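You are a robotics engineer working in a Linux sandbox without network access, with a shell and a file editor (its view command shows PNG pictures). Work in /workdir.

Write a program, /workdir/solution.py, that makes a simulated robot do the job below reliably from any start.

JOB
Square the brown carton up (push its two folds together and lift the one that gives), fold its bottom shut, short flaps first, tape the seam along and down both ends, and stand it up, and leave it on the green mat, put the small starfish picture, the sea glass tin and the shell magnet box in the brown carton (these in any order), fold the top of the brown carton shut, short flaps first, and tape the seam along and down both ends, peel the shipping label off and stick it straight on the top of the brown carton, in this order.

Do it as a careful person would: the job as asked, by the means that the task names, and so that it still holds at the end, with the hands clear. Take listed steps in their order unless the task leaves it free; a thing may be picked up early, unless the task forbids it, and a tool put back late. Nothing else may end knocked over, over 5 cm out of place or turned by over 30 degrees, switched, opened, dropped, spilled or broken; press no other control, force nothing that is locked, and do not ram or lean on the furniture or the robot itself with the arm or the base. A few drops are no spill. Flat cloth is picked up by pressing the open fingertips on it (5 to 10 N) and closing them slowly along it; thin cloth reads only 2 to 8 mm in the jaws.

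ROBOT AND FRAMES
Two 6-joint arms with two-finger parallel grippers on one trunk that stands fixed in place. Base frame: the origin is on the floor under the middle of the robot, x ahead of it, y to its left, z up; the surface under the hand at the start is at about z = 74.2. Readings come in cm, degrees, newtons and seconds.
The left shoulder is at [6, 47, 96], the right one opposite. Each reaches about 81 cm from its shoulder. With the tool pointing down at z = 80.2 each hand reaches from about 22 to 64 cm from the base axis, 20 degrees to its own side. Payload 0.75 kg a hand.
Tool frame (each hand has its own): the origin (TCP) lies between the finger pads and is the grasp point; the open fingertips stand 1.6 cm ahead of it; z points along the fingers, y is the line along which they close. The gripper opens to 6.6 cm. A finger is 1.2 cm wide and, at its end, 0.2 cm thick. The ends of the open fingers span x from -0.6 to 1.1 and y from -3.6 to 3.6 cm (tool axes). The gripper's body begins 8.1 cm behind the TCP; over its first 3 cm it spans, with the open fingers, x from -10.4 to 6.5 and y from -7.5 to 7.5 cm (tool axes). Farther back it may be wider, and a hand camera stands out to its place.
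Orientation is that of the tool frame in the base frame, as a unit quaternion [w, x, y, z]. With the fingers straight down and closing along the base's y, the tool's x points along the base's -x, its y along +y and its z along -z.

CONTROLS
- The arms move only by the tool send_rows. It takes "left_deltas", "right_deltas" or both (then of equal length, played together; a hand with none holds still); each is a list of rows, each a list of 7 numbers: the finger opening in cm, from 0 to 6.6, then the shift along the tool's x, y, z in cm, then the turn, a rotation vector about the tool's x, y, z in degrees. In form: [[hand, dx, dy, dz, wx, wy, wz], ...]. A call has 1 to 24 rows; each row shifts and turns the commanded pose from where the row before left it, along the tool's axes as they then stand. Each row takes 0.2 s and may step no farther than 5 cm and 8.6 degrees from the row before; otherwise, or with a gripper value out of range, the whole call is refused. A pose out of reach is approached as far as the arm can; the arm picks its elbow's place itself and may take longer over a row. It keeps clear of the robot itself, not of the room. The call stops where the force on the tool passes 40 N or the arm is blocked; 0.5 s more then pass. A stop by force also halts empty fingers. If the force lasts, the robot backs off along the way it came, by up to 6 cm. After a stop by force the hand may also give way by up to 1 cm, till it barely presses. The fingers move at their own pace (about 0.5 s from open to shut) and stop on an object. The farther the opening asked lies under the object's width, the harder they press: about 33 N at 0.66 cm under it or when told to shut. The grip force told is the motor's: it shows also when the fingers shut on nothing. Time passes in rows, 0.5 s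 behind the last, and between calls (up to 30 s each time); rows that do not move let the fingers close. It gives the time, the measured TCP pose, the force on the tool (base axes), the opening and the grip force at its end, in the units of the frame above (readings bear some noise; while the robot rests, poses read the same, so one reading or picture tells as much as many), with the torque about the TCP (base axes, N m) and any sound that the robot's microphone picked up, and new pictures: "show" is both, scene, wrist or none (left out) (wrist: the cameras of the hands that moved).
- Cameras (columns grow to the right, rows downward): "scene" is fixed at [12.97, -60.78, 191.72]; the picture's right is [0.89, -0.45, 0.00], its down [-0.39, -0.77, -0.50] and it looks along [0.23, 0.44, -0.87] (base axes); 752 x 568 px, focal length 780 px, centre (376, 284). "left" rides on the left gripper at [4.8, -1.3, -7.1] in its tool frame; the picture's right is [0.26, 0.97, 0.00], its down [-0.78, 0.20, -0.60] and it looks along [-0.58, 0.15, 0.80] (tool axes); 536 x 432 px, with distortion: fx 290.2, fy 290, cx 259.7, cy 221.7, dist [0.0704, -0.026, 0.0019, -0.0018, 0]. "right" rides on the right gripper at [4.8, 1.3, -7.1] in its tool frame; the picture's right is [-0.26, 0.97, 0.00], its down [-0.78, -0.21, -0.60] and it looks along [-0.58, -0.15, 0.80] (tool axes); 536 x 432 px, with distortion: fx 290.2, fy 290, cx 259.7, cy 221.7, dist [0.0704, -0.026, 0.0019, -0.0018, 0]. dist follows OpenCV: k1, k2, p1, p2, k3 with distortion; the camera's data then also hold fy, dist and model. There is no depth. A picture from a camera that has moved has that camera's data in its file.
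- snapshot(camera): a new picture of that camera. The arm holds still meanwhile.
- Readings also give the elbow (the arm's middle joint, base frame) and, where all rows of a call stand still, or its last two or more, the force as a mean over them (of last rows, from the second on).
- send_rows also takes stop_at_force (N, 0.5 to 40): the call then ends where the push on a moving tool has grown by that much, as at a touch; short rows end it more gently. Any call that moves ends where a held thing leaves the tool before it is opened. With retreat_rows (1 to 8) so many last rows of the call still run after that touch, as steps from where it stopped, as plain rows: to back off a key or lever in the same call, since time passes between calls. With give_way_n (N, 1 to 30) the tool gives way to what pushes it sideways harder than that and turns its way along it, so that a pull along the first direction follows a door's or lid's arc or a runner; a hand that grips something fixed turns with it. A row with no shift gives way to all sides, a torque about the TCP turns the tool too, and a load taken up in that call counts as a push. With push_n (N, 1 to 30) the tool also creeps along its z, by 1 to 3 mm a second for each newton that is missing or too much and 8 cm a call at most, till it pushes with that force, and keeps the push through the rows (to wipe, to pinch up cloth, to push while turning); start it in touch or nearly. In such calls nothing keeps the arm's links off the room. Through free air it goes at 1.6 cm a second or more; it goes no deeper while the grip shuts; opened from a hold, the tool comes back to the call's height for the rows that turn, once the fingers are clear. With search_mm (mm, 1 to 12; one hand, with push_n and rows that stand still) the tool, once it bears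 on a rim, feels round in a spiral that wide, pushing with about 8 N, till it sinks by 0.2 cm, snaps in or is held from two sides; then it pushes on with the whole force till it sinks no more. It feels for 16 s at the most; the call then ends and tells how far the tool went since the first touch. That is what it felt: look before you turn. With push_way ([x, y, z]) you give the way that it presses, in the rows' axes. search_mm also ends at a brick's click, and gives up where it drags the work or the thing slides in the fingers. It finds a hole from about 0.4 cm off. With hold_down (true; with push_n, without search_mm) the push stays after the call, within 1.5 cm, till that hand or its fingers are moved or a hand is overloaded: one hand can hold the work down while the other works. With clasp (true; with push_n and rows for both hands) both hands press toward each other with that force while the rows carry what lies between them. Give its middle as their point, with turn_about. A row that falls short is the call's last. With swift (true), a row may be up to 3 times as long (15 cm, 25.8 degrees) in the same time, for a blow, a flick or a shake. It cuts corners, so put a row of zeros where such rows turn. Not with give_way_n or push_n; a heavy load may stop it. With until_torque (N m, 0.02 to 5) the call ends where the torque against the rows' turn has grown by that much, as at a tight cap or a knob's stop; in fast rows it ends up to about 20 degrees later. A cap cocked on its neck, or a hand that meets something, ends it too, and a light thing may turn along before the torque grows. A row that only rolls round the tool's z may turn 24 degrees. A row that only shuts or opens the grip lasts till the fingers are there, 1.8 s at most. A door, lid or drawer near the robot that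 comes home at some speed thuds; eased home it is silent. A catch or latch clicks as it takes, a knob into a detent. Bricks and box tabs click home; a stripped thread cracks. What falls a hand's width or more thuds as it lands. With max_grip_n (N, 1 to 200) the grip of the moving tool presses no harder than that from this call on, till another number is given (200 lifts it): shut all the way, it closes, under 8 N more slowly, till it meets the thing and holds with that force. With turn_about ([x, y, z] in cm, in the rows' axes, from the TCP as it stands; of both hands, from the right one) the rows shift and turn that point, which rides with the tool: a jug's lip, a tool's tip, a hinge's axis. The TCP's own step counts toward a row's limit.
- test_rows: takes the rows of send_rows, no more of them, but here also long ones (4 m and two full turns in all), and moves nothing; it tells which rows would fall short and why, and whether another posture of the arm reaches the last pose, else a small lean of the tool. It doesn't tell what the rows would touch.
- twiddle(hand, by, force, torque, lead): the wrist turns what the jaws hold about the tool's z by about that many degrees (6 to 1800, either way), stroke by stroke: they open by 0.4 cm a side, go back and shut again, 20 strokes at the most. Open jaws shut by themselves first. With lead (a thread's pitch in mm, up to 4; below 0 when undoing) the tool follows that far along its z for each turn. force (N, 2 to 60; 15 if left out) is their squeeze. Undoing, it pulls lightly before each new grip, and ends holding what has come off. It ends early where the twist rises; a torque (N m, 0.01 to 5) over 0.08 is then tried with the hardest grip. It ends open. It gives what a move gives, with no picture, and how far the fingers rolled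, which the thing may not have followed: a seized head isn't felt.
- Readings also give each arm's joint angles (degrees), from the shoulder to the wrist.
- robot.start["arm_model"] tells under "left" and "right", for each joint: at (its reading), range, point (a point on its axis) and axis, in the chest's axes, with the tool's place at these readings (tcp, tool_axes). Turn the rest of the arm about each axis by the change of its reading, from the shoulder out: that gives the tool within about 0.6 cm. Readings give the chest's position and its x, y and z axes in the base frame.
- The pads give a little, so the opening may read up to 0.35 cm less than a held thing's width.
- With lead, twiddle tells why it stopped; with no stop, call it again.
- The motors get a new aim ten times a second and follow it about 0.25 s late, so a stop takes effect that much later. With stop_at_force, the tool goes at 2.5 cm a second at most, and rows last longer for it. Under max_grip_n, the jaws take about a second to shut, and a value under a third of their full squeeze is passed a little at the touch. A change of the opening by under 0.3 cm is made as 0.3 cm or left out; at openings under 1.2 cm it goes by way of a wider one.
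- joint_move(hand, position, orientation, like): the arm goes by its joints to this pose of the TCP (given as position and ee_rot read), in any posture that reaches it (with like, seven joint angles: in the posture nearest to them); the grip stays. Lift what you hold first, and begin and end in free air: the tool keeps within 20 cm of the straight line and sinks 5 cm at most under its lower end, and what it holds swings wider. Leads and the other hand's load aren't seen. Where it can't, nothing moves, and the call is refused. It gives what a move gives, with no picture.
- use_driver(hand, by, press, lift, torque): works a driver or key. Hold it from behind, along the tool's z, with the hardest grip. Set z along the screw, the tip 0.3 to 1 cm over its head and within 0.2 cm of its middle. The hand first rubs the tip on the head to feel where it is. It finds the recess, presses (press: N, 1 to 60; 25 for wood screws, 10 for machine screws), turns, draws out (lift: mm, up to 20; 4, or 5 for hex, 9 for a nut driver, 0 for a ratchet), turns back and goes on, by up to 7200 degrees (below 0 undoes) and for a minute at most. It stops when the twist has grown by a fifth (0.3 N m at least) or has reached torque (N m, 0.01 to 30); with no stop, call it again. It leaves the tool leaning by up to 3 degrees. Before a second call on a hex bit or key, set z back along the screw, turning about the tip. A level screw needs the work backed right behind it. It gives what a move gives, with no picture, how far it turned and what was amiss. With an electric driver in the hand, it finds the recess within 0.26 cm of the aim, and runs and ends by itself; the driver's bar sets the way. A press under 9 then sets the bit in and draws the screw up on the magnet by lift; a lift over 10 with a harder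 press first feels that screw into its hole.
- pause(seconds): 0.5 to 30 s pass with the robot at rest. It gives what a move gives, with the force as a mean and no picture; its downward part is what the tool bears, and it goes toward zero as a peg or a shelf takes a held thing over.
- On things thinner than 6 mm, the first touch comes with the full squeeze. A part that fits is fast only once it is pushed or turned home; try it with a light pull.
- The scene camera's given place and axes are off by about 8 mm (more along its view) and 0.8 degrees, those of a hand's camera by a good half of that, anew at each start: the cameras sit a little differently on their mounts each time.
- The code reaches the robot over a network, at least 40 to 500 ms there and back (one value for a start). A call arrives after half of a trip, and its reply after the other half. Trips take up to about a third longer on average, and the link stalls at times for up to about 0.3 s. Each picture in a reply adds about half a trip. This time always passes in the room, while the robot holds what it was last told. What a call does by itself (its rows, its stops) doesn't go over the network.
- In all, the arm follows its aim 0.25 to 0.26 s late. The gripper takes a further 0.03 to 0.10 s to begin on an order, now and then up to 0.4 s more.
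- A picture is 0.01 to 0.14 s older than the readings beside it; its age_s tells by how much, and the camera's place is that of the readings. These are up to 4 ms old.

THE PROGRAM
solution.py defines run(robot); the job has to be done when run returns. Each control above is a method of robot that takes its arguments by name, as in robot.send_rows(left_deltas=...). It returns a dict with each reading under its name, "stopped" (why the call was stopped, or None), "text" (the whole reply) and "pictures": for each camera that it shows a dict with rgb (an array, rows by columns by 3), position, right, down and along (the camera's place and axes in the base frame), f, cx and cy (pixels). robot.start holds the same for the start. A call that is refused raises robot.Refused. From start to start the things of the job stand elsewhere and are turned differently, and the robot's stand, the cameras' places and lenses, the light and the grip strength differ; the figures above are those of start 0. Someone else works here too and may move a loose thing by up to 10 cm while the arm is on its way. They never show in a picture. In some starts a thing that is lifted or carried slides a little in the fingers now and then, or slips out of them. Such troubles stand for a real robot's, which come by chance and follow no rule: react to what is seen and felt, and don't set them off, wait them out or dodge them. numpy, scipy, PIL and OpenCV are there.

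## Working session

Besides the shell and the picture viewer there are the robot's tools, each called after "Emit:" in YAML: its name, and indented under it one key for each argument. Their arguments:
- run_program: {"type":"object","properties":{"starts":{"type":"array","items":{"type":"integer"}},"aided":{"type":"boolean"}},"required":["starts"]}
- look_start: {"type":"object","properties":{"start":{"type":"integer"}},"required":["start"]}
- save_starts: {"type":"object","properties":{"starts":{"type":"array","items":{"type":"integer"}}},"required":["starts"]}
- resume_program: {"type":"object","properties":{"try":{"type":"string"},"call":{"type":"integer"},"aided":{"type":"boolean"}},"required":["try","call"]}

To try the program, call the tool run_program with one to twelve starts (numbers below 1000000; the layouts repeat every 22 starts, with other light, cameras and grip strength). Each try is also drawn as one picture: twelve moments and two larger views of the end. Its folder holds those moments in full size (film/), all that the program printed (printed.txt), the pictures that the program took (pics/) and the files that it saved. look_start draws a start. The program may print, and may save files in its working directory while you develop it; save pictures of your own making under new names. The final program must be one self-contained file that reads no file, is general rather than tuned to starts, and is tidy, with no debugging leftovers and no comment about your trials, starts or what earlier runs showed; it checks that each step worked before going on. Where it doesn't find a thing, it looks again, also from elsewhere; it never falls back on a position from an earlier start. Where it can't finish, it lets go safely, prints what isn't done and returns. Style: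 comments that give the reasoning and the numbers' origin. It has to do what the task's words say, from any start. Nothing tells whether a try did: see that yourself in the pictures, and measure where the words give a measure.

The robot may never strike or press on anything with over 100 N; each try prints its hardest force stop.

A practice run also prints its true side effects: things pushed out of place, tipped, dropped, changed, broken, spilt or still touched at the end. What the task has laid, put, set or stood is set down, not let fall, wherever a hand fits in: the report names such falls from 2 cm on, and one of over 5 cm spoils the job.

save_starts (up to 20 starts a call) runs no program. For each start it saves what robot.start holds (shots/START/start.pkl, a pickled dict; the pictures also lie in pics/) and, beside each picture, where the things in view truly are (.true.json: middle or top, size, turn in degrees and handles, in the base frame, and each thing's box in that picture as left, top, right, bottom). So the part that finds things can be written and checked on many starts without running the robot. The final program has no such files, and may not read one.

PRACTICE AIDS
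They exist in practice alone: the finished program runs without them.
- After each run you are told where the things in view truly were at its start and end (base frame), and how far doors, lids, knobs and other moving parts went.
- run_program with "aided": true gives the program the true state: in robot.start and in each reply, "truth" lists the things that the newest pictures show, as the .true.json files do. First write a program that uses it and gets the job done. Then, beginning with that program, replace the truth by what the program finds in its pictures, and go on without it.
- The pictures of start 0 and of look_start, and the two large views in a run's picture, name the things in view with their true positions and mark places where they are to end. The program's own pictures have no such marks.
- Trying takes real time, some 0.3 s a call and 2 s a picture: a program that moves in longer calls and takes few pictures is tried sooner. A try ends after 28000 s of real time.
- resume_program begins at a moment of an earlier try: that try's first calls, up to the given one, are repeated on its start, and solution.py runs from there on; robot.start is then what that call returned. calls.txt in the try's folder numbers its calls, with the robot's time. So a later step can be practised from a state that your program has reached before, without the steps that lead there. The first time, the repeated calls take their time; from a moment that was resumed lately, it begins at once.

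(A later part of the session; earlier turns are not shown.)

```bash
cd /workdir && sed -n 1930,2310p solution.py
```

```text
        run(-2, 0.5, push=self.from_both_sides((0, 0, 0)))
        run(-1, 2)
        self.carton = goal
        self.park(*self.arms)
        self.find_carton(flaps=(3, 3, 3, 3))

    def spread_long_flaps(self):
        """The hand's cameras need the room.  Both at once and by their middles, or the carton would slide or spin."""
        def pose_for(carton, arm, angle, gap=0.0):
            hinge = arm.side * vec(-1, HALF_SHORT, 0)
            return self.bending_pose(carton, hinge, -arm.side * X, arm.side * Y, angle, gap, 36)

        if max(self.carton.flaps[2:]) < -30:
            return
        self.pinch_and_bend(pose_for, Y, self.loading_place())
        self.crease(pose_for, Y, 96)
        self.carton = self.carton.but(flaps=(0, 0, -52, -52))
        self.park(*self.arms)
        self.find_carton(flaps=(0.1, 0.1, 15, 15))
        if max(self.carton.flaps[2:]) > -30:
            raise Trouble("the long flaps do not stay spread")


# ----------------------------------------------------------------------------
# Putting the three things in: side by side, across the carton.
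# ----------------------------------------------------------------------------
# Place along the carton, and the hand's lean toward the middle that keeps its body off the short flap.
SLOTS = {PICTURE: (6.6, 20), MAGNETS: (-6.6, -20), TIN: (0, 0)}
PITCH = 6  # toward the camera's side, which leaves both cameras the same room over the long flaps


class Loading(Turning):
    item = None  # what the left hand holds: its kind, where it lay and the way down to there
    covered = 0  # see floor_covered()

    def picking_path(self, kind, M):
        """Over a thing and down round its long sides, as upright as its neighbours allow."""
        def path(turn, pitch, lean):
            R = rot(X, lean) @ pointing(-X, PITCH + pitch, X)
            grip = M @ level_pose(0, 0, turn) @ tip_at(Z * (TABLE + 2 * kind.boxes[0][1][2] - 2.1), R)
            return [grip @ pose((3, 0, -11)), grip @ pose(-4 * Z), grip]

        slants = sorted(((pitch, lean) for pitch in range(-40, 31, 10) for lean in (0, 10, -10)), key=norm)
        paths = [path(turn, *slant) for slant in slants for turn in range(0, 360, 30 if kind is TIN else 180)]
        return self.left.roomiest(paths, self.things(but=kind) + self.carton.boxes(), 1)

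    def pick_up(self, kind):
        """Returns the thing's corners in the tool frame."""
        left, (body, half) = self.left, kind.boxes[0]
        for trust in (False, False, True, True):
            path = self.reach_for(left, kind, lambda M: self.picking_path(kind, M), 6.6)
            self.go({left: path[1]}, 1.5)
            self.settle(left, within=0.15)
            if (trust or self.is_still_there(left, kind)) and self.creep(left, path[2]):
                break
            self.go({left: path[1::-1]}, 1.5)
        else:
            raise Trouble("the fingers do not get round the %s" % kind.name)
        self.settle(left, within=0.15)
        self.set_grip(0, left, max_grip_n=22)
        corners = block(inv(left.read) @ self.places[kind] @ body, half)
        self.item = kind, self.places.pop(kind), path
        left.carry(2 * half[1] - 0.9, np.column_stack([corners, np.ones(len(corners))]))
        self.nudge(left, 2 * Z, 0.7)
        self.nudge(left, 6 * Z, 1.5)
        return corners

    def slot_path(self, carton, kind, corners):
        """From above the flaps down to where the thing's lowest corner is just over the floor."""
        along, lean = SLOTS[kind]
        floor = MAT + CARD * (2 if along else 1) + 0.25  # the short flaps do not reach to the middle

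        def path(side, back):
            R = rot(Z, carton.turn) @ rot(Y, -lean) @ pointing(-side * Y, PITCH, side * Y)
            spots = corners @ R.T
            at = place(carton.frame, (along, 0, 0)) - spots.mean(0)
            down = pose((at[0], at[1], floor - spots[:, 2].min()), R)
            above = tip_at(place(carton.rim, (0, 0, FLAP + 4.5)), rot(carton.frame[:3, 1], lean - back) @ R)
            return [above] + [down @ pose(-up * Z) for up in (7, 2.5, 0)]

        paths = [path(side, back) for back in (10, 20, 30) for side in (-1, 1)]
        return max(paths, key=lambda path: min(self.left.room(path[:-1], []), 2))

    def put_in(self, kind):
        left = self.left
        corners = self.pick_up(kind)
        path = self.reach_for_carton(lambda carton: {left: self.slot_path(carton, kind, corners)}, 0)[left]
        self.go({left: path[1:3]}, 1.2)
        self.settle(left)
        self.creep(left, path[3])
        self.let_item_go()
        self.go({left: path[2::-1]}, 1.2)

    def let_item_go(self, least=0.0):
        self.item = None
        self.left.carry()
        self.set_grip(np.clip(self.left.width + 1, least, 6.6), self.left)

    def put_item_back(self):
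        (kind, home, path), left = self.item, self.left
        self.approach({left: path}, 0)
        self.go({left: path[1]}, 1.5)
        self.creep(left, path[2])
        self.let_item_go()
        self.places[kind] = home
        self.go({left: path[1::-1]}, 1.5)

    def floor_covered(self):
        """The area in cm2 that things cover of the carton's floor: they are paler and less brown than it."""
        view = self.look_from(self.left, self.carton.frame[:3, 3], 33)
        if view is None:
            raise Trouble("there is no looking into the carton")
        spots = place(self.carton.frame, slab(np.arange(-10.5, 10.6, 0.25), np.arange(-6.5, 6.6, 0.25), -1.7))[None]
        brown, shade, clear = (view.sample(image, spots)
                               for image in (view.redness - view.blueness, view.shade, view.clear))
        floor = brown > np.percentile(brown, 75) - 0.2
        return (~floor * (shade > np.percentile(shade[floor], 25)) * clear).sum() / 16

    def load(self):
        left = self.left
        for kind in ITEMS:
            for _ in range(6):
                if kind not in self.places:
                    break
                try:
                    self.put_in(kind)
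                except Slipped:
                    self.let_item_go(5.5)
                    self.go({left: left.aim @ pose(-5 * Z)})
                fallen, covered = pose((*left.read[:2, 3], 0)), self.floor_covered()
                if covered > self.covered + 10:  # the tin, which is the smallest, covers 25
                    self.covered = covered
                else:
                    self.places[kind] = fallen
                    self.survey(left, [kind])
            else:
                raise Trouble("the %s could not be put in" % kind.name)
        self.park(left)


# ----------------------------------------------------------------------------
# The label.  A point of its way is (x, z, slope): where the pinched spot is, from
# the middle of the flat label, and how steeply the label runs down from there.
# ----------------------------------------------------------------------------
COMING, PINCH = ((-6, 9, 55), (-9, 1.5, 15), (-7.2, 0.8, 15)), (-4, 0.1, 15)
# The 9.7 cm beyond the pinch do not stretch, and droop by 14 degrees: both ways keep them just taut.
PEELING = ((-3.8, 1, 25), (-3, 2.5, 30), (-2, 4, 30), (-0.5, 6, 30), (1, 8, 30), (1.5, 12, 25))
LAYING = ((-1.9, 9, 25), (-1.9, 5.9, 25), (-2.8, 4.3, 25), (-3.5, 2.7, 25), (-3.9, 1.3, 23), (-4.1, 0.6, 22))
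LEAVING = ((-4.1, 1.3, 22), (-8, 1.6, 22), (-11, 5, 22))
# One finger above the label and one under it, from straight ahead or aslant, with the camera on either side.
HOLDS = [tip_at(0 * Z, rot(Z, turn) @ axes(X, x=side * Y))
         for turn in (0, -15, 15, -30, 30, -45, 45) for side in (1, -1)]


def label_way(frame, points, hold):
    return [frame @ pose((x, 0, z), rot(Y, slope)) @ hold for x, z, slope in points]


def label_shows(view, feeder):
    """Whether the label's place is paler than the feeder round it (the label is by 0.5).  None if it is hidden."""
    middle = slab(range(-1, 6), range(-3, 4), LABEL.level)
    rim = np.vstack([slab((6.5, 7), range(-3, 4), LABEL.level), slab(range(-1, 8), (-4.8, 4.8), LABEL.level)])
    middle, rim = (view.sample(view.shade, spots)[view.sample(view.clear, spots) > 0.99]
                   for spots in (place(feeder, middle)[None], place(feeder, rim)[None]))
    return np.percentile(middle, 30) > np.median(rim) + 0.25 if min(len(middle), len(rim)) >= 3 else None


class Labelling(Loading):
    hold = None  # the left tool's pose on the label while it has it

    def peeling_path(self, M, hold):
        path = label_way(shifted(M, LABEL.level * Z), COMING + (PINCH,) + PEELING, hold)
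        # The first pose has the whole label in the camera's view, beyond the fingers.
        return [path[0] @ pose(place(inv(path[0]) @ M, (1, 0, LABEL.level)) - (-2, 0, 11))] + path[1:]

    def label_room(self, M, carton, hold):
        """Room in cm for peeling and laying."""
        left, boxes = self.left, self.things(but=LABEL)
        ways = ((self.peeling_path(M, hold), boxes + carton.boxes()),
                (label_way(carton.top, LAYING + LEAVING, hold), boxes))
        return min(2, *(left.room(path, boxes) for path, boxes in ways))

    def labelling_place(self):
        """Wholly on the mat, and out of the way of the hand that fetches the label."""
        best = None
        for y, turn in ((0, -60), (0, -75), (-6, -60), (-6, -75), (0, -90), (-6, -90)):
            carton = self.carton.but(x=self.mat[0, 3] - 1, y=self.mat[1, 3] + y, turn=turn)
            room = max(self.label_room(self.places[LABEL], carton, hold) for hold in HOLDS)
            if best is None or room > best[0]:
                best = room, carton
            if room == 2:
                break
        return best[1]

    def peel_label(self):
        left = self.left

        def choose(M):
            return self.peeling_path(M, max(HOLDS, key=lambda hold: self.label_room(M, self.carton, hold)))

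        self.slide_carton(self.labelling_place())
        self.park(self.right, left)
        for _ in range(3):
            path = self.reach_for(left, LABEL, choose, 6.6)
            feeder, left.grip = self.places[LABEL], 3
            self.go({left: path[1:3]}, 1.2)
            self.settle(left)
            self.go({left: path[3]}, 0.6)
            self.settle(left)
            self.set_grip(0, left, max_grip_n=200)
            self.go({left: path[4:]}, 0.4)
            shows = label_shows(self.look(left), feeder)
            if not (label_shows(self.look(), feeder) if shows is None else shows):
                self.hold = inv(label_way(shifted(feeder, LABEL.level * Z), [PINCH], np.eye(4))[0]) @ path[3]
                return left.carry(balls=[(0, 0, 5, 5), (0, 0, 9, 5)])
        raise Trouble("the label could not be peeled off")

    def rubbing_pose(self, arm, x, y, z):
        """Closed fingertips on the carton's top, with the hands leaning apart."""
        toward, camera = (rot(Z, -15) @ X, -Z) if arm is self.left else (rot(Z, -50) @ -X, -Z)
        return self.carton.top @ tip_at(vec(x, y, z), pointing(toward, 40, camera))

    def lay_label(self):
        (left, right), hold = self.arms, self.hold
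        if hold is None:
            return
        self.reach_for_carton(lambda carton: {left: label_way(carton.top, LAYING + LEAVING, hold)}, 0)
        self.hold = None
        left.carry()
        self.settle(left)
        self.go({left: label_way(self.carton.top, LAYING[1:], hold)}, 0.4)

        # The glue also holds the lower finger, so the right hand presses the far half on before that is drawn out.
        path = [self.rubbing_pose(right, x, 0, z) for x, z in ((6, 7), (4.5, 2), (4.5, 0), (1, 0))]
        self.approach({right: path}, 0)
        self.go({right: path[1]}, 1)
        self.settle(right)
        self.go({right: path[2]}, 0.5, push={right: -3 * Z})
        self.go({right: path[3]}, 0.5, push={right: self.carton.top[:3, :3] @ vec(-3, 0, -3)})
        left.grip = 1.5
        self.go({left: label_way(self.carton.top, LEAVING, hold)}, 0.35)
        self.let_up(right)
        self.go({right: self.rubbing_pose(right, 3, 0, 3)}, 1)

    def smooth_label(self):
        """Outward with both hands at once, so that the carton stays in its place."""
        left, right = self.arms
        self.approach({arm: [self.rubbing_pose(arm, -arm.side * x, 0, z) for x, z in ((5, 6), (5, 0), (0, 0))]
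                       for arm in (right, left)}, 0)
        for middle, y in ((-1.7, 0), (0, 2.6), (1.7, -2.6)):
            def both(out, z, shift=middle):
                return {arm: self.rubbing_pose(arm, shift - arm.side * out, y, z) for arm in self.arms}

            self.go(both(2.2, 1.5), 1)
            self.settle(left, right)
            self.go(both(2.2, 0), 0.5, push=self.from_both_sides((0, 0, -2.5)))
            self.go(both(5.4, 0, 0), 0.4, push=self.from_both_sides((-3, 0, -2.5)))
            self.let_up(left, right)
            self.go(both(5.4, 2, 0), 1)
        self.go(both(7, 7, 0))
        self.park(right, left)
        self.find_carton()
        self.check_label()

    def check_label(self):
        top = self.carton.top
        stuck = Kind("label", top[2, 3], [(slab((-5.7, 5.7), (-3.8, 3.8), 0), [1])], maps=["paper"])
        (*_, turn), score = self.look().search(stuck, top[:2, 3], 2.5, self.carton.turn + np.arange(-20, 21), 0.2)
        if score < 0.5 or abs(turn - self.carton.turn) > 10:
            raise Trouble("the label is not straight on the carton's top")


# ----------------------------------------------------------------------------
# The job.
# ----------------------------------------------------------------------------
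class Job(Labelling):
    def get_ready(self):
        for arm in self.arms:
            self.anchor(arm)
        self.find_mat()
        self.calibrate(5)

    def find_things(self):
        for arm, kinds in ((self.left, ITEMS + (LABEL,)), (self.right, (GUN,))):
            self.survey(arm, kinds)
            self.park(arm)

    def clear_up(self):
        self.slide_gun(self.gun_home)
        self.park(self.right, self.left)

    def steps(self):
        return [("find the mat and the carton", self.get_ready),
                ("find the tape gun, the label and the three things", self.find_things),
                ("square the carton up", self.square_up),
                ("stand it with its bottom up", self.stand_on_top_flaps),
                ("calibrate on the part of the mat that it has freed", lambda: self.calibrate(9)),
                ("fold and tape its bottom", self.close_end),
                ("stand it up on the mat", self.turn_over),
                ("spread its long flaps", self.spread_long_flaps),
                ("put the three things in", self.load),
                ("fold and tape its top", self.close_end),
                ("peel the label off", self.peel_label),
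                ("stick the label on", self.lay_label),
                ("smooth the label down", self.smooth_label),
                ("leave the tape gun in its place", self.clear_up)]

    def draw_back(self, arm):
        """Out of touch, as far as the range allows: back along the fingers, or with the gun up and off the carton."""
        away = unit((arm.aim[:3, 3] - self.carton.frame[:3, 3]) * (1, 1, 0)) if self.carton else 0 * Z
        ways = [Z + away / 2, Z] if arm.weight else [-arm.aim[:3, 2], Z - arm.aim[:3, 2], Z]
        for far in (7, 4):
            for way in ways:
                path = [arm.aim, shifted(arm.aim, far * unit(way))]
                if arm.leads_into(path):
                    return self.go({arm: path[1]}, 1)

    def back_off(self):
        """After a mishap: end all pushes, put down what is held and take the hands out of the way."""
        left, right = self.arms
        right.push = 0 * Z
        if right.weight and left.push.any():  # the tape would drag the carton, so that is held till the tape is cut
            with contextlib.suppress(Trouble):
                self.anchor(right)
                self.press({left: left.push})
                x = self.roller_at(right.read)[0]
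                if x < 0.5 - END:
                    self.cut_tape(x)
                else:
                    self.draw_back(right)
                    self.draw_back(right)
        for arm in self.arms:
            arm.push = 0 * Z
            self.anchor(arm)
        for arm in self.arms:
            if not len(arm.load):
                arm.carry()
                self.set_grip(max(arm.grip, 2), arm)
            if not arm.parked:
                self.draw_back(arm)
        if right.weight:
            self.put_gun_down()
        if self.item:
            self.put_item_back()
        self.park(right, left)

    def take_stock(self):
        """Find the carton again, with its flaps wherever the step that was broken off has left them."""
        if self.carton is None:
            return
        if self.carton.stance == "lying":
            self.find_carton(self.carton, self.carton.squared(4), self.carton.squared(SPRUNG), skew=20)
            return
        sprung = [self.carton.but(flaps=(85, 85, 45, 45))] if min(self.carton.flaps[:2]) > 80 else []
        self.find_carton(self.carton, *sprung, skew=5, flaps=(0.1, 0.1, 20, 20))

    def attempt(self, name, step):
        """Do a step, with two more tries from a clean state.  False if it stays undone."""
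        for tries in range(4):
            try:
                if tries:
                    self.back_off()
                    if tries == 3:
                        break
                    self.take_stock()
                step()
                return True
            except Exception as trouble:  # whatever it is, the hands must not be left pressing or holding
                print("Trouble on the way to %s: %s." % (name, trouble))
        return False


def run(robot):
    job = Job(robot)
    steps = job.steps()
    while steps and job.attempt(*steps[0]):
        del steps[0]
    if steps:
        print("Not done: %s." % "; ".join(name for name, _ in steps))
    else:
        print("The parcel is packed, taped and labelled.")
```

Emit:
run_program:
  starts: [110,111,112,113,114,115,116,117,118,119,120,121]
  aided: false

```text
start 110: the program ran to its end; ended at 1679 s after 904 calls; force stops 0; side effects: none; picture: runs/089_start110/film.png
truly, at the start (base frame, cm): green mat top [42.8, -1.5, 74.2], turned -90.0 degrees; small starfish picture middle [30.9, 25.2, 75.6], turned -174.0 degrees; brown carton inside top [37.6, -5.3, 82.0], turned -109.0 degrees; sea glass tin middle [45.2, 34.5, 75.8], turned -127.0 degrees; shell magnet box middle [35.5, 41.8, 75.6], turned -58.0 degrees; shipping label middle [62.9, 25.7, 81.5], turned -67.0 degrees; label feeder middle [65.3, 26.7, 77.7], turned -67.0 degrees; brown carton left bottom flap middle [34.9, -0.7, 75.0], turned to 0.0 degrees (shut 90.0, open 0.0); brown carton front bottom flap middle [33.4, -3.9, 74.4], turned to 0.0 degrees (shut 90.0, open 0.0); brown carton back bottom flap middle [28.6, -18.1, 75.3], turned to 0.0 degrees (shut 90.0, open 0.0); brown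 carton left wall middle [42.7, -3.3, 75.0], turned to 2.0 degrees (shut 90.0, open 0.0); brown carton right bottom flap middle [27.8, -21.5, 74.6], turned to -0.0 degrees (shut 90.0, open 0.0); brown carton back wall middle [36.8, -20.8, 75.3], turned to 178.0 degrees (shut 90.0, open 0.0); brown carton right wall middle [35.6, -24.2, 74.6], turned to 2.0 degrees (shut 90.0, open 0.0); brown carton left top flap middle [50.5, -5.9, 75.0], turned to 0.0 degrees (shut 90.0, open 0.0); brown carton front top flap middle [49.8, -9.4, 74.4], turned to 0.0 degrees (shut 90.0, open 0.0)
truly, at the end (base frame, cm): brown carton middle [47.7, 2.8, 79.2], turned -57.0 degrees; shipping label middle [41.1, -1.6, 84.2], turned -147.0 degrees
truly, parts that move: brown carton left bottom flap turns from 90 (shut) to 0 (open) degrees: 0 at the start, -0.6 to 143.1 on the way, 89.7 at the end; brown carton front bottom flap turns from 90 (shut) to 0 (open) degrees: 0 at the start, -4.9 to 90.4 on the way, 90 at the end; brown carton back bottom flap turns from 90 (shut) to 0 (open) degrees: 0 at the start, -5.3 to 90.3 on the way, 90 at the end; brown carton left wall turns from 90 (shut) to 0 (open) degrees: 2 at the start, 2 to 126.1 on the way, 89.6 at the end; brown carton right bottom flap turns from 90 (shut) to 0 (open) degrees: -0 at the start, -0.5 to 143.9 on the way, 89.7 at the end; brown carton back wall turns from 90 (shut) to 0 (open) degrees: 178 at the start, 53.9 to 178 on the way, 90.4 at the end; brown carton right wall turns from 90 (shut) to 0 (open) degrees: 2 at the start, 2 to 100.1 on the way, 89.6 at the end; brown carton left top flap turns from 90 (shut) to 0 (open) degrees: 0 at the start, -2.8 to 135.5 on the way, 89.9 at the end
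The parcel is packed, taped and labelled.

start 111: the program ran to its end; ended at 1605 s after 832 calls; force stops 0; side effects: none; picture: runs/089_start111/film.png
truly, at the start (base frame, cm): brown carton middle [46.6, -4.0, 74.4], turned -98.0 degrees; green mat top [42.8, -1.5, 74.2], turned -90.0 degrees; small starfish picture middle [38.2, 24.7, 75.7], turned 41.0 degrees; brown carton inside top [42.4, -3.4, 82.0], turned -98.0 degrees; sea glass tin middle [32.6, 38.0, 75.8], turned 125.0 degrees; shell magnet box middle [48.2, 39.5, 75.6], turned 144.0 degrees; shipping label middle [64.7, 28.0, 81.5], turned -97.0 degrees; brown carton front bottom flap middle [38.0, -2.7, 74.4], turned to 0.0 degrees (shut 90.0, open 0.0); brown carton left bottom flap middle [38.9, 0.7, 75.0], turned to 0.0 degrees (shut 90.0, open 0.0); brown carton back bottom flap middle [35.9, -17.6, 75.3], turned to 0.0 degrees (shut 90.0, open 0.0); brown carton left wall middle [47.1, -0.5, 75.0], turned to 2.0 degrees (shut 90.0, open 0.0); brown carton back wall middle [44.4, -18.8, 75.3], turned to 178.0 degrees (shut 90.0, open 0.0); brown carton right bottom flap middle [35.8, -21.1, 74.6], turned to -0.0 degrees (shut 90.0, open 0.0); brown carton right wall middle [43.9, -22.3, 74.6], turned to 2.0 degrees (shut 90.0, open 0.0); brown carton left top flap middle [55.2, -1.7, 75.0], turned to 0.0 degrees (shut 90.0, open 0.0); brown carton front top flap middle [55.1, -5.2, 74.4], turned to 0.0 degrees (shut 90.0, open 0.0)
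truly, at the end (base frame, cm): brown carton middle [48.2, 2.2, 79.2], turned -58.0 degrees; shipping label middle [41.7, -1.7, 84.2], turned -148.0 degrees
truly, parts that move: brown carton front bottom flap turns from 90 (shut) to 0 (open) degrees: 0 at the start, -4.2 to 90.3 on the way, 90 at the end; brown carton left bottom flap turns from 90 (shut) to 0 (open) degrees: 0 at the start, -1.2 to 143.3 on the way, 89.7 at the end; brown carton back bottom flap turns from 90 (shut) to 0 (open) degrees: 0 at the start, -5.5 to 90.3 on the way, 90 at the end; brown carton left wall turns from 90 (shut) to 0 (open) degrees: 2 at the start, 2 to 125.6 on the way, 89.7 at the end; brown carton back wall turns from 90 (shut) to 0 (open) degrees: 178 at the start, 54.4 to 178 on the way, 90.3 at the end; brown carton right bottom flap turns from 90 (shut) to 0 (open) degrees: -0 at the start, -1 to 143.7 on the way, 89.7 at the end; brown carton right wall turns from 90 (shut) to 0 (open) degrees: 2 at the start, 2 to 125.6 on the way, 89.7 at the end; brown carton left top flap turns from 90 (shut) to 0 (open) degrees: 0 at the start, -1.2 to 135.5 on the way, 89.9 at the end
The parcel is packed, taped and labelled.

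start 112: the program ran to its end; ended at 1794 s after 914 calls; force stops 0; side effects: none; picture: runs/089_start112/film.png
truly, at the start (base frame, cm): brown carton middle [44.2, 6.6, 74.4], turned -109.0 degrees; green mat top [42.8, -1.5, 74.2], turned -90.0 degrees; small starfish picture middle [28.4, 34.5, 75.6], turned 99.0 degrees; brown carton inside top [40.2, 8.0, 82.0], turned -109.0 degrees; sea glass tin middle [62.3, 43.6, 75.8], turned 47.0 degrees; shell magnet box middle [41.6, 31.8, 75.6], turned -44.0 degrees; shipping label middle [58.6, 28.8, 81.5], turned -95.0 degrees; brown carton back bottom flap middle [31.1, -4.7, 75.3], turned to 0.0 degrees (shut 90.0, open 0.0); brown carton right bottom flap middle [30.3, -8.1, 74.6], turned to -0.0 degrees (shut 90.0, open 0.0); brown carton front bottom flap middle [36.0, 9.5, 74.4], turned to 0.0 degrees (shut 90.0, open 0.0); brown carton back wall middle [39.2, -7.5, 75.3], turned to 178.0 degrees (shut 90.0, open 0.0); brown carton left bottom flap middle [37.6, 12.6, 75.0], turned to 0.0 degrees (shut 90.0, open 0.0); brown carton right wall middle [38.1, -10.9, 74.6], turned to 2.0 degrees (shut 90.0, open 0.0); brown carton left wall middle [45.3, 9.9, 75.0], turned to 2.0 degrees (shut 90.0, open 0.0); brown carton back top flap middle [47.4, -10.4, 75.3], turned to 0.0 degrees (shut 90.0, open 0.0); brown carton right top flap middle [45.9, -13.6, 74.6], turned to -0.0 degrees (shut 90.0, open 0.0)
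truly, at the end (base frame, cm): brown carton middle [47.6, 2.7, 79.2], turned -58.0 degrees; shipping label middle [41.2, -1.3, 84.2], turned -149.0 degrees
truly, parts that move: brown carton back bottom flap turns from 90 (shut) to 0 (open) degrees: 0 at the start, -5.2 to 90.3 on the way, 90 at the end; brown carton right bottom flap turns from 90 (shut) to 0 (open) degrees: -0 at the start, -0.8 to 145.4 on the way, 89.7 at the end; brown carton front bottom flap turns from 90 (shut) to 0 (open) degrees: 0 at the start, -3.7 to 90.3 on the way, 90 at the end; brown carton back wall turns from 90 (shut) to 0 (open) degrees: 178 at the start, 53.6 to 178 on the way, 90.3 at the end; brown carton left bottom flap turns from 90 (shut) to 0 (open) degrees: 0 at the start, -0.8 to 145 on the way, 89.7 at the end; brown carton right wall turns from 90 (shut) to 0 (open) degrees: 2 at the start, 2 to 126.4 on the way, 89.7 at the end; brown carton left wall turns from 90 (shut) to 0 (open) degrees: 2 at the start, 2 to 126.4 on the way, 89.7 at the end; brown carton back top flap turns from 90 (shut) to 0 (open) degrees: 0 at the start, -110.9 to 90.3 on the way, 90.2 at the end
The parcel is packed, taped and labelled.

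start 113: the program ran to its end; ended at 1960 s after 941 calls; force stops 0; side effects: none; picture: runs/089_start113/film.png
truly, at the start (base frame, cm): green mat top [42.8, -1.5, 74.2], turned -90.0 degrees; small starfish picture middle [28.0, 27.9, 75.6], turned 35.0 degrees; brown carton inside top [42.3, -1.4, 82.0], turned -112.0 degrees; sea glass tin middle [40.2, 39.9, 75.8], turned -37.0 degrees; shell magnet box middle [47.4, 26.9, 75.6], turned 166.0 degrees; shipping label middle [67.1, 25.9, 81.5], turned -105.0 degrees; brown carton front bottom flap middle [38.2, 0.3, 74.4], turned to 0.0 degrees (shut 90.0, open 0.0); brown carton left bottom flap middle [39.9, 3.4, 75.0], turned to 0.0 degrees (shut 90.0, open 0.0); brown carton back bottom flap middle [32.5, -13.5, 75.3], turned to 0.0 degrees (shut 90.0, open 0.0); brown carton left wall middle [47.5, 0.3, 75.0], turned to 2.0 degrees (shut 90.0, open 0.0); brown carton back wall middle [40.4, -16.8, 75.3], turned to 178.0 degrees (shut 90.0, open 0.0); brown carton right bottom flap middle [31.5, -16.9, 74.6], turned to -0.0 degrees (shut 90.0, open 0.0); brown carton right wall middle [39.1, -20.1, 74.6], turned to 2.0 degrees (shut 90.0, open 0.0); label feeder middle [69.6, 25.3, 77.7], turned -105.0 degrees; brown carton front top flap middle [54.1, -6.2, 74.4], turned to 0.0 degrees (shut 90.0, open 0.0); brown carton left top flap middle [55.1, -2.8, 75.0], turned to 0.0 degrees (shut 90.0, open 0.0)
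truly, at the end (base frame, cm): brown carton middle [47.7, 2.5, 79.2], turned -58.0 degrees; shipping label middle [41.3, -1.1, 84.2], turned -148.0 degrees
truly, parts that move: brown carton front bottom flap turns from 90 (shut) to 0 (open) degrees: 0 at the start, -2.9 to 90.3 on the way, 90 at the end; brown carton left bottom flap turns from 90 (shut) to 0 (open) degrees: 0 at the start, -1.5 to 143 on the way, 89.7 at the end; brown carton back bottom flap turns from 90 (shut) to 0 (open) degrees: 0 at the start, -4.9 to 90.3 on the way, 90 at the end; brown carton left wall turns from 90 (shut) to 0 (open) degrees: 2 at the start, 2 to 126.3 on the way, 89.6 at the end; brown carton back wall turns from 90 (shut) to 0 (open) degrees: 178 at the start, 53.7 to 178 on the way, 90.4 at the end; brown carton right bottom flap turns from 90 (shut) to 0 (open) degrees: -0 at the start, -0.5 to 143.3 on the way, 89.7 at the end; brown carton right wall turns from 90 (shut) to 0 (open) degrees: 2 at the start, 2 to 126.3 on the way, 89.6 at the end; brown carton front top flap turns from 90 (shut) to 0 (open) degrees: 0 at the start, -105.4 to 90.3 on the way, 90.2 at the end
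The parcel is packed, taped and labelled.

start 114: the program ran to its end; ended at 1978 s after 920 calls; force stops 0; side effects: none; picture: runs/089_start114/film.png
truly, at the start (base frame, cm): brown carton middle [47.9, 6.5, 74.4], turned -98.0 degrees; green mat top [42.8, -1.5, 74.2], turned -90.0 degrees; small starfish picture middle [35.3, 29.3, 75.6], turned 162.0 degrees; brown carton inside top [43.7, 7.1, 82.0], turned -98.0 degrees; sea glass tin middle [27.9, 41.2, 75.8], turned -70.0 degrees; shell magnet box middle [38.1, 39.6, 75.6], turned -152.0 degrees; shipping label middle [51.8, 29.3, 81.5], turned -79.0 degrees; brown carton back bottom flap middle [37.1, -7.1, 75.3], turned to 0.0 degrees (shut 90.0, open 0.0); brown carton front bottom flap middle [39.3, 7.7, 74.4], turned to 0.0 degrees (shut 90.0, open 0.0); brown carton left bottom flap middle [40.2, 11.2, 75.0], turned to 0.0 degrees (shut 90.0, open 0.0); brown carton right bottom flap middle [37.0, -10.6, 74.6], turned to -0.0 degrees (shut 90.0, open 0.0); brown carton back wall middle [45.7, -8.4, 75.3], turned to 178.0 degrees (shut 90.0, open 0.0); brown carton left wall middle [48.4, 9.9, 75.0], turned to 2.0 degrees (shut 90.0, open 0.0); brown carton right wall middle [45.2, -11.9, 74.6], turned to 2.0 degrees (shut 90.0, open 0.0); label feeder middle [54.4, 29.8, 77.7], turned -79.0 degrees; brown carton back top flap middle [54.2, -9.6, 75.3], turned to 0.0 degrees (shut 90.0, open 0.0)
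truly, at the end (base frame, cm): brown carton middle [47.8, 2.6, 79.2], turned -56.0 degrees; shipping label middle [41.4, -1.5, 84.2], turned -147.0 degrees; blue tape gun middle [38.7, -41.5, 76.9], turned 27.0 degrees
truly, parts that move: brown carton back bottom flap turns from 90 (shut) to 0 (open) degrees: 0 at the start, -5.2 to 90.3 on the way, 90 at the end; brown carton front bottom flap turns from 90 (shut) to 0 (open) degrees: 0 at the start, -3.4 to 90.4 on the way, 90 at the end; brown carton left bottom flap turns from 90 (shut) to 0 (open) degrees: 0 at the start, -0.9 to 143.3 on the way, 89.7 at the end; brown carton right bottom flap turns from 90 (shut) to 0 (open) degrees: -0 at the start, -1 to 144 on the way, 89.7 at the end; brown carton back wall turns from 90 (shut) to 0 (open) degrees: 178 at the start, 53.5 to 178 on the way, 90.5 at the end; brown carton left wall turns from 90 (shut) to 0 (open) degrees: 2 at the start, 2 to 126.5 on the way, 89.5 at the end; brown carton right wall turns from 90 (shut) to 0 (open) degrees: 2 at the start, 2 to 126.5 on the way, 89.5 at the end; brown carton back top flap turns from 90 (shut) to 0 (open) degrees: 0 at the start, -103 to 90.3 on the way, 90.2 at the end
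The parcel is packed, taped and labelled.

start 115: the program ran to its end; ended at 2120 s after 928 calls; force stops 0; side effects: none; picture: runs/089_start115/film.png
truly, at the start (base frame, cm): brown carton middle [43.2, -4.0, 74.4], turned -95.0 degrees; green mat top [42.8, -1.5, 74.2], turned -90.0 degrees; small starfish picture middle [40.9, 28.7, 75.6], turned 2.0 degrees; brown carton inside top [39.1, -3.6, 82.0], turned -95.0 degrees; sea glass tin middle [27.8, 43.6, 75.8], turned -18.0 degrees; shell magnet box middle [45.3, 38.6, 75.6], turned -61.0 degrees; shipping label middle [58.1, 28.3, 81.5], turned -101.0 degrees; brown carton left bottom flap middle [35.4, 0.3, 75.0], turned to 0.0 degrees (shut 90.0, open 0.0); brown carton front bottom flap middle [34.7, -3.1, 74.4], turned to 0.0 degrees (shut 90.0, open 0.0); brown carton left wall middle [43.6, -0.5, 75.0], turned to 2.0 degrees (shut 90.0, open 0.0); brown carton back bottom flap middle [33.2, -18.1, 75.3], turned to 0.0 degrees (shut 90.0, open 0.0); brown carton back wall middle [41.8, -18.9, 75.3], turned to 178.0 degrees (shut 90.0, open 0.0); brown carton right bottom flap middle [33.3, -21.6, 74.6], turned to -0.0 degrees (shut 90.0, open 0.0); brown carton left top flap middle [51.8, -1.2, 75.0], turned to 0.0 degrees (shut 90.0, open 0.0); brown carton front top flap middle [51.8, -4.8, 74.4], turned to 0.0 degrees (shut 90.0, open 0.0); brown carton right wall middle [41.5, -22.4, 74.6], turned to 2.0 degrees (shut 90.0, open 0.0)
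truly, at the end (base frame, cm): brown carton middle [48.3, 2.0, 79.2], turned -57.0 degrees; shipping label middle [42.2, -2.0, 84.2], turned -148.0 degrees
truly, parts that move: brown carton left bottom flap turns from 90 (shut) to 0 (open) degrees: 0 at the start, -0.2 to 143.3 on the way, 89.7 at the end; brown carton front bottom flap turns from 90 (shut) to 0 (open) degrees: 0 at the start, -3.8 to 90.3 on the way, 90 at the end; brown carton left wall turns from 90 (shut) to 0 (open) degrees: 2 at the start, 2 to 125.8 on the way, 89.8 at the end; brown carton back bottom flap turns from 90 (shut) to 0 (open) degrees: 0 at the start, -8.1 to 90.3 on the way, 90 at the end; brown carton back wall turns from 90 (shut) to 0 (open) degrees: 178 at the start, 54.2 to 178 on the way, 90.3 at the end; brown carton right bottom flap turns from 90 (shut) to 0 (open) degrees: -0 at the start, -1.4 to 144.6 on the way, 89.7 at the end; brown carton left top flap turns from 90 (shut) to 0 (open) degrees: 0 at the start, -1.4 to 135.4 on the way, 89.9 at the end; brown carton front top flap turns from 90 (shut) to 0 (open) degrees: 0 at the start, -103.8 to 90.3 on the way, 90.2 at the end
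The parcel is packed, taped and labelled.

start 116: the program ran to its end; ended at 1771 s after 938 calls; force stops 0; side effects: none; picture: runs/089_start116/film.png
truly, at the start (base frame, cm): brown carton middle [38.2, -3.2, 74.4], turned -108.0 degrees; green mat top [42.8, -1.5, 74.2], turned -90.0 degrees; small starfish picture middle [34.2, 30.6, 75.6], turned -16.0 degrees; brown carton inside top [34.2, -1.9, 82.0], turned -108.0 degrees; sea glass tin middle [32.0, 41.7, 75.8], turned 108.0 degrees; shell magnet box middle [52.8, 41.6, 75.6], turned -60.0 degrees; shipping label middle [60.0, 28.3, 81.5], turned -117.0 degrees; brown carton left bottom flap middle [31.5, 2.7, 75.0], turned to 0.0 degrees (shut 90.0, open 0.0); brown carton front bottom flap middle [30.0, -0.5, 74.4], turned to 0.0 degrees (shut 90.0, open 0.0); brown carton left wall middle [39.3, 0.1, 75.0], turned to 2.0 degrees (shut 90.0, open 0.0); brown carton back bottom flap middle [25.2, -14.7, 75.3], turned to 0.0 degrees (shut 90.0, open 0.0); brown carton back wall middle [33.4, -17.4, 75.3], turned to 178.0 degrees (shut 90.0, open 0.0); label feeder middle [62.4, 27.1, 77.7], turned -117.0 degrees; brown carton left top flap middle [47.1, -2.5, 75.0], turned to 0.0 degrees (shut 90.0, open 0.0); brown carton front top flap middle [46.4, -5.9, 74.4], turned to 0.0 degrees (shut 90.0, open 0.0); brown carton back top flap middle [41.6, -20.2, 75.3], turned to 0.0 degrees (shut 90.0, open 0.0)
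truly, at the end (base frame, cm): brown carton middle [47.9, 3.0, 79.2], turned -57.0 degrees; shipping label middle [41.5, -1.5, 84.2], turned -147.0 degrees
truly, parts that move: brown carton left bottom flap turns from 90 (shut) to 0 (open) degrees: 0 at the start, -1.5 to 143.1 on the way, 89.7 at the end; brown carton front bottom flap turns from 90 (shut) to 0 (open) degrees: 0 at the start, -1.4 to 90.3 on the way, 90 at the end; brown carton left wall turns from 90 (shut) to 0 (open) degrees: 2 at the start, 2 to 126.3 on the way, 89.2 at the end; brown carton back bottom flap turns from 90 (shut) to 0 (open) degrees: 0 at the start, -7 to 90.3 on the way, 90 at the end; brown carton back wall turns from 90 (shut) to 0 (open) degrees: 178 at the start, 53.7 to 178 on the way, 90.8 at the end; brown carton left top flap turns from 90 (shut) to 0 (open) degrees: 0 at the start, -0.5 to 135.4 on the way, 89.9 at the end; brown carton front top flap turns from 90 (shut) to 0 (open) degrees: 0 at the start, -108.2 to 90.3 on the way, 90.2 at the end; brown carton back top flap turns from 90 (shut) to 0 (open) degrees: 0 at the start, -108.6 to 90.3 on the way, 90 at the end
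The parcel is packed, taped and labelled.

start 117: the program ran to its end; ended at 1769 s after 927 calls; force stops 0; side effects: none; picture: runs/089_start117/film.png
truly, at the start (base frame, cm): brown carton middle [47.6, -3.5, 74.4], turned -98.0 degrees; green mat top [47.8, -6.5, 74.2], turned -90.0 degrees; small starfish picture middle [34.0, 24.7, 75.6], turned -88.0 degrees; brown carton inside top [43.4, -2.9, 82.0], turned -98.0 degrees; shell magnet box middle [43.6, 24.9, 75.6], turned -105.0 degrees; shipping label middle [67.3, 18.4, 81.5], turned -74.0 degrees; brown carton front bottom flap middle [39.0, -2.3, 74.4], turned to 0.0 degrees (shut 90.0, open 0.0); brown carton back bottom flap middle [37.0, -17.1, 75.3], turned to 0.0 degrees (shut 90.0, open 0.0); brown carton left bottom flap middle [39.9, 1.1, 75.0], turned to 0.0 degrees (shut 90.0, open 0.0); brown carton back wall middle [45.5, -18.3, 75.3], turned to 178.0 degrees (shut 90.0, open 0.0); brown carton left wall middle [48.1, 0.0, 75.0], turned to 2.0 degrees (shut 90.0, open 0.0); brown carton left top flap middle [56.2, -1.1, 75.0], turned to 0.0 degrees (shut 90.0, open 0.0); brown carton front top flap middle [56.1, -4.7, 74.4], turned to 0.0 degrees (shut 90.0, open 0.0); brown carton back top flap middle [54.1, -19.5, 75.3], turned to 0.0 degrees (shut 90.0, open 0.0); label feeder middle [69.8, 19.1, 77.7], turned -74.0 degrees
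truly, at the end (base frame, cm): brown carton middle [53.0, -2.1, 79.2], turned -58.0 degrees; shipping label middle [46.9, -6.5, 84.2], turned -148.0 degrees
truly, parts that move: brown carton front bottom flap turns from 90 (shut) to 0 (open) degrees: 0 at the start, -3.2 to 90.3 on the way, 90 at the end; brown carton back bottom flap turns from 90 (shut) to 0 (open) degrees: 0 at the start, -7.4 to 90.3 on the way, 90 at the end; brown carton left bottom flap turns from 90 (shut) to 0 (open) degrees: 0 at the start, 0 to 143.3 on the way, 89.7 at the end; brown carton back wall turns from 90 (shut) to 0 (open) degrees: 178 at the start, 54 to 178 on the way, 90.5 at the end; brown carton left wall turns from 90 (shut) to 0 (open) degrees: 2 at the start, 2 to 126 on the way, 89.5 at the end; brown carton left top flap turns from 90 (shut) to 0 (open) degrees: 0 at the start, -1 to 135.9 on the way, 90 at the end; brown carton front top flap turns from 90 (shut) to 0 (open) degrees: 0 at the start, -107.5 to 90.3 on the way, 90.3 at the end; brown carton back top flap turns from 90 (shut) to 0 (open) degrees: 0 at the start, -109.1 to 90.3 on the way, 90.2 at the end
The parcel is packed, taped and labelled.

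start 118: the program ran to its end; ended at 1700 s after 883 calls; force stops 0; side effects: none; picture: runs/089_start118/film.png
truly, at the start (base frame, cm): brown carton middle [43.1, -3.3, 74.4], turned -115.0 degrees; green mat top [42.8, -1.5, 74.2], turned -90.0 degrees; small starfish picture middle [38.7, 35.8, 75.6], turned 94.0 degrees; brown carton inside top [39.3, -1.5, 82.0], turned -115.0 degrees; sea glass tin middle [28.2, 27.5, 75.8], turned 57.0 degrees; shell magnet box middle [54.1, 34.1, 75.6], turned 95.0 degrees; shipping label middle [66.0, 25.1, 81.5], turned -74.0 degrees; brown carton front bottom flap middle [35.3, 0.4, 74.4], turned to 0.0 degrees (shut 90.0, open 0.0); brown carton left bottom flap middle [37.1, 3.4, 75.0], turned to 0.0 degrees (shut 90.0, open 0.0); brown carton left wall middle [44.6, -0.1, 75.0], turned to 2.0 degrees (shut 90.0, open 0.0); brown carton back bottom flap middle [28.8, -13.1, 75.3], turned to 0.0 degrees (shut 90.0, open 0.0); brown carton back wall middle [36.6, -16.8, 75.3], turned to 178.0 degrees (shut 90.0, open 0.0); brown carton left top flap middle [52.0, -3.7, 75.0], turned to 0.0 degrees (shut 90.0, open 0.0); brown carton front top flap middle [50.8, -7.0, 74.4], turned to 0.0 degrees (shut 90.0, open 0.0); brown carton back top flap middle [44.4, -20.6, 75.3], turned to 0.0 degrees (shut 90.0, open 0.0); label feeder middle [68.5, 25.8, 77.7], turned -74.0 degrees
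truly, at the end (base frame, cm): brown carton middle [48.1, 2.5, 79.2], turned -58.0 degrees; shipping label middle [41.6, -1.8, 84.2], turned -148.0 degrees
truly, parts that move: brown carton front bottom flap turns from 90 (shut) to 0 (open) degrees: 0 at the start, -2.9 to 90.3 on the way, 90 at the end; brown carton left bottom flap turns from 90 (shut) to 0 (open) degrees: 0 at the start, 0 to 144.9 on the way, 89.7 at the end; brown carton left wall turns from 90 (shut) to 0 (open) degrees: 2 at the start, 2 to 127.3 on the way, 89.4 at the end; brown carton back bottom flap turns from 90 (shut) to 0 (open) degrees: 0 at the start, -7.4 to 90.3 on the way, 90 at the end; brown carton back wall turns from 90 (shut) to 0 (open) degrees: 178 at the start, 52.7 to 178 on the way, 90.6 at the end; brown carton left top flap turns from 90 (shut) to 0 (open) degrees: 0 at the start, 0 to 135.5 on the way, 89.9 at the end; brown carton front top flap turns from 90 (shut) to 0 (open) degrees: 0 at the start, -108.8 to 90.3 on the way, 90.2 at the end; brown carton back top flap turns from 90 (shut) to 0 (open) degrees: 0 at the start, -112.9 to 90.3 on the way, 90.1 at the end
The parcel is packed, taped and labelled.

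start 119: the program ran to its end; ended at 2209 s after 950 calls; force stops 0; side effects: none; picture: runs/089_start119/film.png
truly, at the start (base frame, cm): brown carton middle [39.0, 5.4, 74.4], turned -100.0 degrees; green mat top [37.8, -1.5, 74.2], turned -90.0 degrees; small starfish picture middle [23.9, 28.3, 75.6], turned 3.0 degrees; brown carton inside top [34.9, 6.1, 82.0], turned -100.0 degrees; sea glass tin middle [33.1, 40.5, 75.8], turned 101.0 degrees; shell magnet box middle [52.8, 42.5, 75.6], turned 115.0 degrees; shipping label middle [48.2, 29.4, 81.5], turned -91.0 degrees; label feeder middle [50.8, 29.3, 77.7], turned -91.0 degrees; brown carton back bottom flap middle [27.9, -7.9, 75.3], turned to 0.0 degrees (shut 90.0, open 0.0); brown carton left bottom flap middle [31.5, 10.3, 75.0], turned to 0.0 degrees (shut 90.0, open 0.0); brown carton back wall middle [36.4, -9.4, 75.3], turned to 178.0 degrees (shut 90.0, open 0.0); brown carton front bottom flap middle [30.5, 6.9, 74.4], turned to 0.0 degrees (shut 90.0, open 0.0); brown carton left wall middle [39.6, 8.9, 75.0], turned to 2.0 degrees (shut 90.0, open 0.0); brown carton back top flap middle [44.9, -10.9, 75.3], turned to 0.0 degrees (shut 90.0, open 0.0); brown carton left top flap middle [47.7, 7.4, 75.0], turned to 0.0 degrees (shut 90.0, open 0.0); brown carton front top flap middle [47.5, 3.9, 74.4], turned to 0.0 degrees (shut 90.0, open 0.0)
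truly, at the end (base frame, cm): brown carton middle [43.0, 3.1, 79.2], turned -57.0 degrees; shipping label middle [37.2, -1.2, 84.2], turned -150.0 degrees
truly, parts that move: brown carton back bottom flap turns from 90 (shut) to 0 (open) degrees: 0 at the start, -6 to 90.3 on the way, 90 at the end; brown carton left bottom flap turns from 90 (shut) to 0 (open) degrees: 0 at the start, -1 to 144 on the way, 89.7 at the end; brown carton back wall turns from 90 (shut) to 0 (open) degrees: 178 at the start, 54.5 to 178 on the way, 90.7 at the end; brown carton front bottom flap turns from 90 (shut) to 0 (open) degrees: 0 at the start, -4.1 to 90.4 on the way, 90 at the end; brown carton left wall turns from 90 (shut) to 0 (open) degrees: 2 at the start, 2 to 125.5 on the way, 89.3 at the end; brown carton back top flap turns from 90 (shut) to 0 (open) degrees: 0 at the start, -110.3 to 90.3 on the way, 90.1 at the end; brown carton left top flap turns from 90 (shut) to 0 (open) degrees: 0 at the start, 0 to 135.5 on the way, 89.9 at the end; brown carton front top flap turns from 90 (shut) to 0 (open) degrees: 0 at the start, -111 to 90.3 on the way, 90.2 at the end
The parcel is packed, taped and labelled.

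start 120: the program ran to its end; ended at 1834 s after 925 calls; force stops 0; side effects: none; picture: runs/089_start120/film.png
truly, at the start (base frame, cm): brown carton middle [47.2, -1.3, 74.4], turned -96.0 degrees; green mat top [47.8, -6.5, 74.2], turned -90.0 degrees; small starfish picture middle [47.0, 25.7, 75.6], turned -17.0 degrees; brown carton inside top [43.0, -0.9, 82.0], turned -96.0 degrees; sea glass tin middle [65.1, 40.3, 75.8], turned 73.0 degrees; shell magnet box middle [38.4, 36.3, 75.6], turned 125.0 degrees; shipping label middle [60.0, 26.4, 81.5], turned -97.0 degrees; brown carton back bottom flap middle [37.0, -15.3, 75.3], turned to 0.0 degrees (shut 90.0, open 0.0); brown carton front bottom flap middle [38.6, -0.4, 74.4], turned to 0.0 degrees (shut 90.0, open 0.0); brown carton right bottom flap middle [37.0, -18.8, 74.6], turned to -0.0 degrees (shut 90.0, open 0.0); brown carton left bottom flap middle [39.4, 3.1, 75.0], turned to 0.0 degrees (shut 90.0, open 0.0); brown carton back wall middle [45.6, -16.2, 75.3], turned to 178.0 degrees (shut 90.0, open 0.0); brown carton right wall middle [45.2, -19.7, 74.6], turned to 2.0 degrees (shut 90.0, open 0.0); brown carton left wall middle [47.6, 2.2, 75.0], turned to 2.0 degrees (shut 90.0, open 0.0); label feeder middle [62.6, 26.0, 77.7], turned -97.0 degrees; brown carton back top flap middle [54.2, -17.2, 75.3], turned to 0.0 degrees (shut 90.0, open 0.0)
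truly, at the end (base frame, cm): brown carton middle [53.1, -3.0, 79.2], turned -58.0 degrees; shipping label middle [46.4, -6.8, 84.2], turned -148.0 degrees
truly, parts that move: brown carton back bottom flap turns from 90 (shut) to 0 (open) degrees: 0 at the start, -6.1 to 90.3 on the way, 90 at the end; brown carton front bottom flap turns from 90 (shut) to 0 (open) degrees: 0 at the start, -3.5 to 90.3 on the way, 90 at the end; brown carton right bottom flap turns from 90 (shut) to 0 (open) degrees: -0 at the start, -1.1 to 144.3 on the way, 89.7 at the end; brown carton left bottom flap turns from 90 (shut) to 0 (open) degrees: 0 at the start, -1.2 to 138.8 on the way, 89.7 at the end; brown carton back wall turns from 90 (shut) to 0 (open) degrees: 178 at the start, 52.9 to 178 on the way, 90.3 at the end; brown carton right wall turns from 90 (shut) to 0 (open) degrees: 2 at the start, 2 to 127.1 on the way, 89.7 at the end; brown carton left wall turns from 90 (shut) to 0 (open) degrees: 2 at the start, 2 to 127.1 on the way, 89.7 at the end; brown carton back top flap turns from 90 (shut) to 0 (open) degrees: 0 at the start, -110.5 to 90.3 on the way, 90.2 at the end
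The parcel is packed, taped and labelled.

start 121: the program ran to its end; ended at 1698 s after 913 calls; force stops 0; side effects: none; picture: runs/089_start121/film.png
truly, at the start (base frame, cm): brown carton middle [46.2, -2.1, 74.4], turned -84.0 degrees; green mat top [47.8, -6.5, 74.2], turned -90.0 degrees; small starfish picture middle [49.4, 43.0, 75.6], turned -138.0 degrees; brown carton inside top [42.0, -2.6, 82.0], turned -84.0 degrees; sea glass tin middle [40.4, 26.8, 75.8], turned -147.0 degrees; shell magnet box middle [51.3, 27.5, 75.6], turned -33.0 degrees; shipping label middle [62.7, 25.6, 81.5], turned -68.0 degrees; brown carton left bottom flap middle [37.6, 0.5, 75.0], turned to 0.0 degrees (shut 90.0, open 0.0); brown carton front bottom flap middle [37.6, -3.0, 74.4], turned to 0.0 degrees (shut 90.0, open 0.0); label feeder middle [65.1, 26.6, 77.7], turned -68.0 degrees; brown carton back bottom flap middle [39.2, -17.9, 75.3], turned to 0.0 degrees (shut 90.0, open 0.0); brown carton left wall middle [45.8, 1.4, 75.0], turned to 2.0 degrees (shut 90.0, open 0.0); brown carton right bottom flap middle [40.0, -21.4, 74.6], turned to -0.0 degrees (shut 90.0, open 0.0); brown carton left top flap middle [54.0, 2.3, 75.0], turned to 0.0 degrees (shut 90.0, open 0.0); brown carton back wall middle [47.8, -17.0, 75.3], turned to 178.0 degrees (shut 90.0, open 0.0); brown carton right wall middle [48.2, -20.5, 74.6], turned to 2.0 degrees (shut 90.0, open 0.0)
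truly, at the end (base frame, cm): shipping label middle [47.3, -7.3, 84.2], turned -149.0 degrees
truly, parts that move: brown carton left bottom flap turns from 90 (shut) to 0 (open) degrees: 0 at the start, -1.4 to 142.5 on the way, 89.7 at the end; brown carton front bottom flap turns from 90 (shut) to 0 (open) degrees: 0 at the start, -4.5 to 90.3 on the way, 90 at the end; brown carton back bottom flap turns from 90 (shut) to 0 (open) degrees: 0 at the start, -4.7 to 90.3 on the way, 90 at the end; brown carton left wall turns from 90 (shut) to 0 (open) degrees: 2 at the start, 2 to 126.3 on the way, 89.5 at the end; brown carton right bottom flap turns from 90 (shut) to 0 (open) degrees: -0 at the start, -0.2 to 143.7 on the way, 89.7 at the end; brown carton left top flap turns from 90 (shut) to 0 (open) degrees: 0 at the start, -0.9 to 135.5 on the way, 90 at the end; brown carton back wall turns from 90 (shut) to 0 (open) degrees: 178 at the start, 53.7 to 178 on the way, 90.5 at the end; brown carton right wall turns from 90 (shut) to 0 (open) degrees: 2 at the start, 2 to 126.3 on the way, 89.5 at the end
The parcel is packed, taped and labelled.
```

```bash
cd /workdir && cat tmp/ends.py | head -50; echo ----; cat tmp/chk.py | head -60; python3 tmp/ends.py 089; python3 tmp/chk.py 089; grep -h . runs/089_start*/printed.txt | sort | uniq -c
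```

```text
import sys,glob,cv2,numpy as np,os
run=sys.argv[1]; ims=[]
for d in sorted(glob.glob(f'/workdir/runs/{run}_start*'),key=lambda s:int(s.split('start')[1])):
    f=cv2.imread(d+'/film.png'); 
    if not ims: print(f.shape)
    im=cv2.imread(sorted(glob.glob(d+'/film/*'))[-1]); cv2.putText(im,d.split('start')[1],(5,30),0,1,(255,255,255),2); ims.append(im)
while len(ims)%3: ims.append(0*ims[0])
cv2.imwrite('/workdir/tmp/m.png',np.vstack([np.hstack(ims[i:i+3]) for i in range(0,len(ims),3)]))
----
import sys,glob,cv2,numpy as np,re,os
run=sys.argv[1]; rows=[]
for d in sorted(glob.glob(f'/workdir/runs/{run}_start*'),key=lambda s:int(s.split('start')[1])):
    ps=sorted(glob.glob(d+'/pics/*.png'),key=lambda p:int(os.path.basename(p).split('_')[0]))
    seq=''.join(os.path.basename(p).split('_')[1][0] for p in ps)
    ends=[m.start() for m in re.finditer('(?=slrs)',seq) if m.start()>30]
    load=[m.start() for m in re.finditer('(?=slss+r)',seq)]
    idx=[]
    for k in (ends[:1]+ends[-1:]): idx+=[k+1,k+2]
    idx.insert(2,load[-1]+1 if load else 0)
    ims=[cv2.resize(cv2.imread(ps[i]),(536,432))[20:340,60:460] for i in idx]
    ims[0]=ims[0].copy(); cv2.putText(ims[0],d.split('start')[1],(5,30),0,1,(0,0,255),2)
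    while len(ims)<5: ims.append(0*ims[0])
    rows.append(np.hstack(ims))
for k in range(0,len(rows),6): cv2.imwrite(f'/workdir/tmp/c{k//6}.png',np.vstack(rows[k:k+6]))
(1000, 1280, 3)
     12 The parcel is packed, taped and labelled.
```

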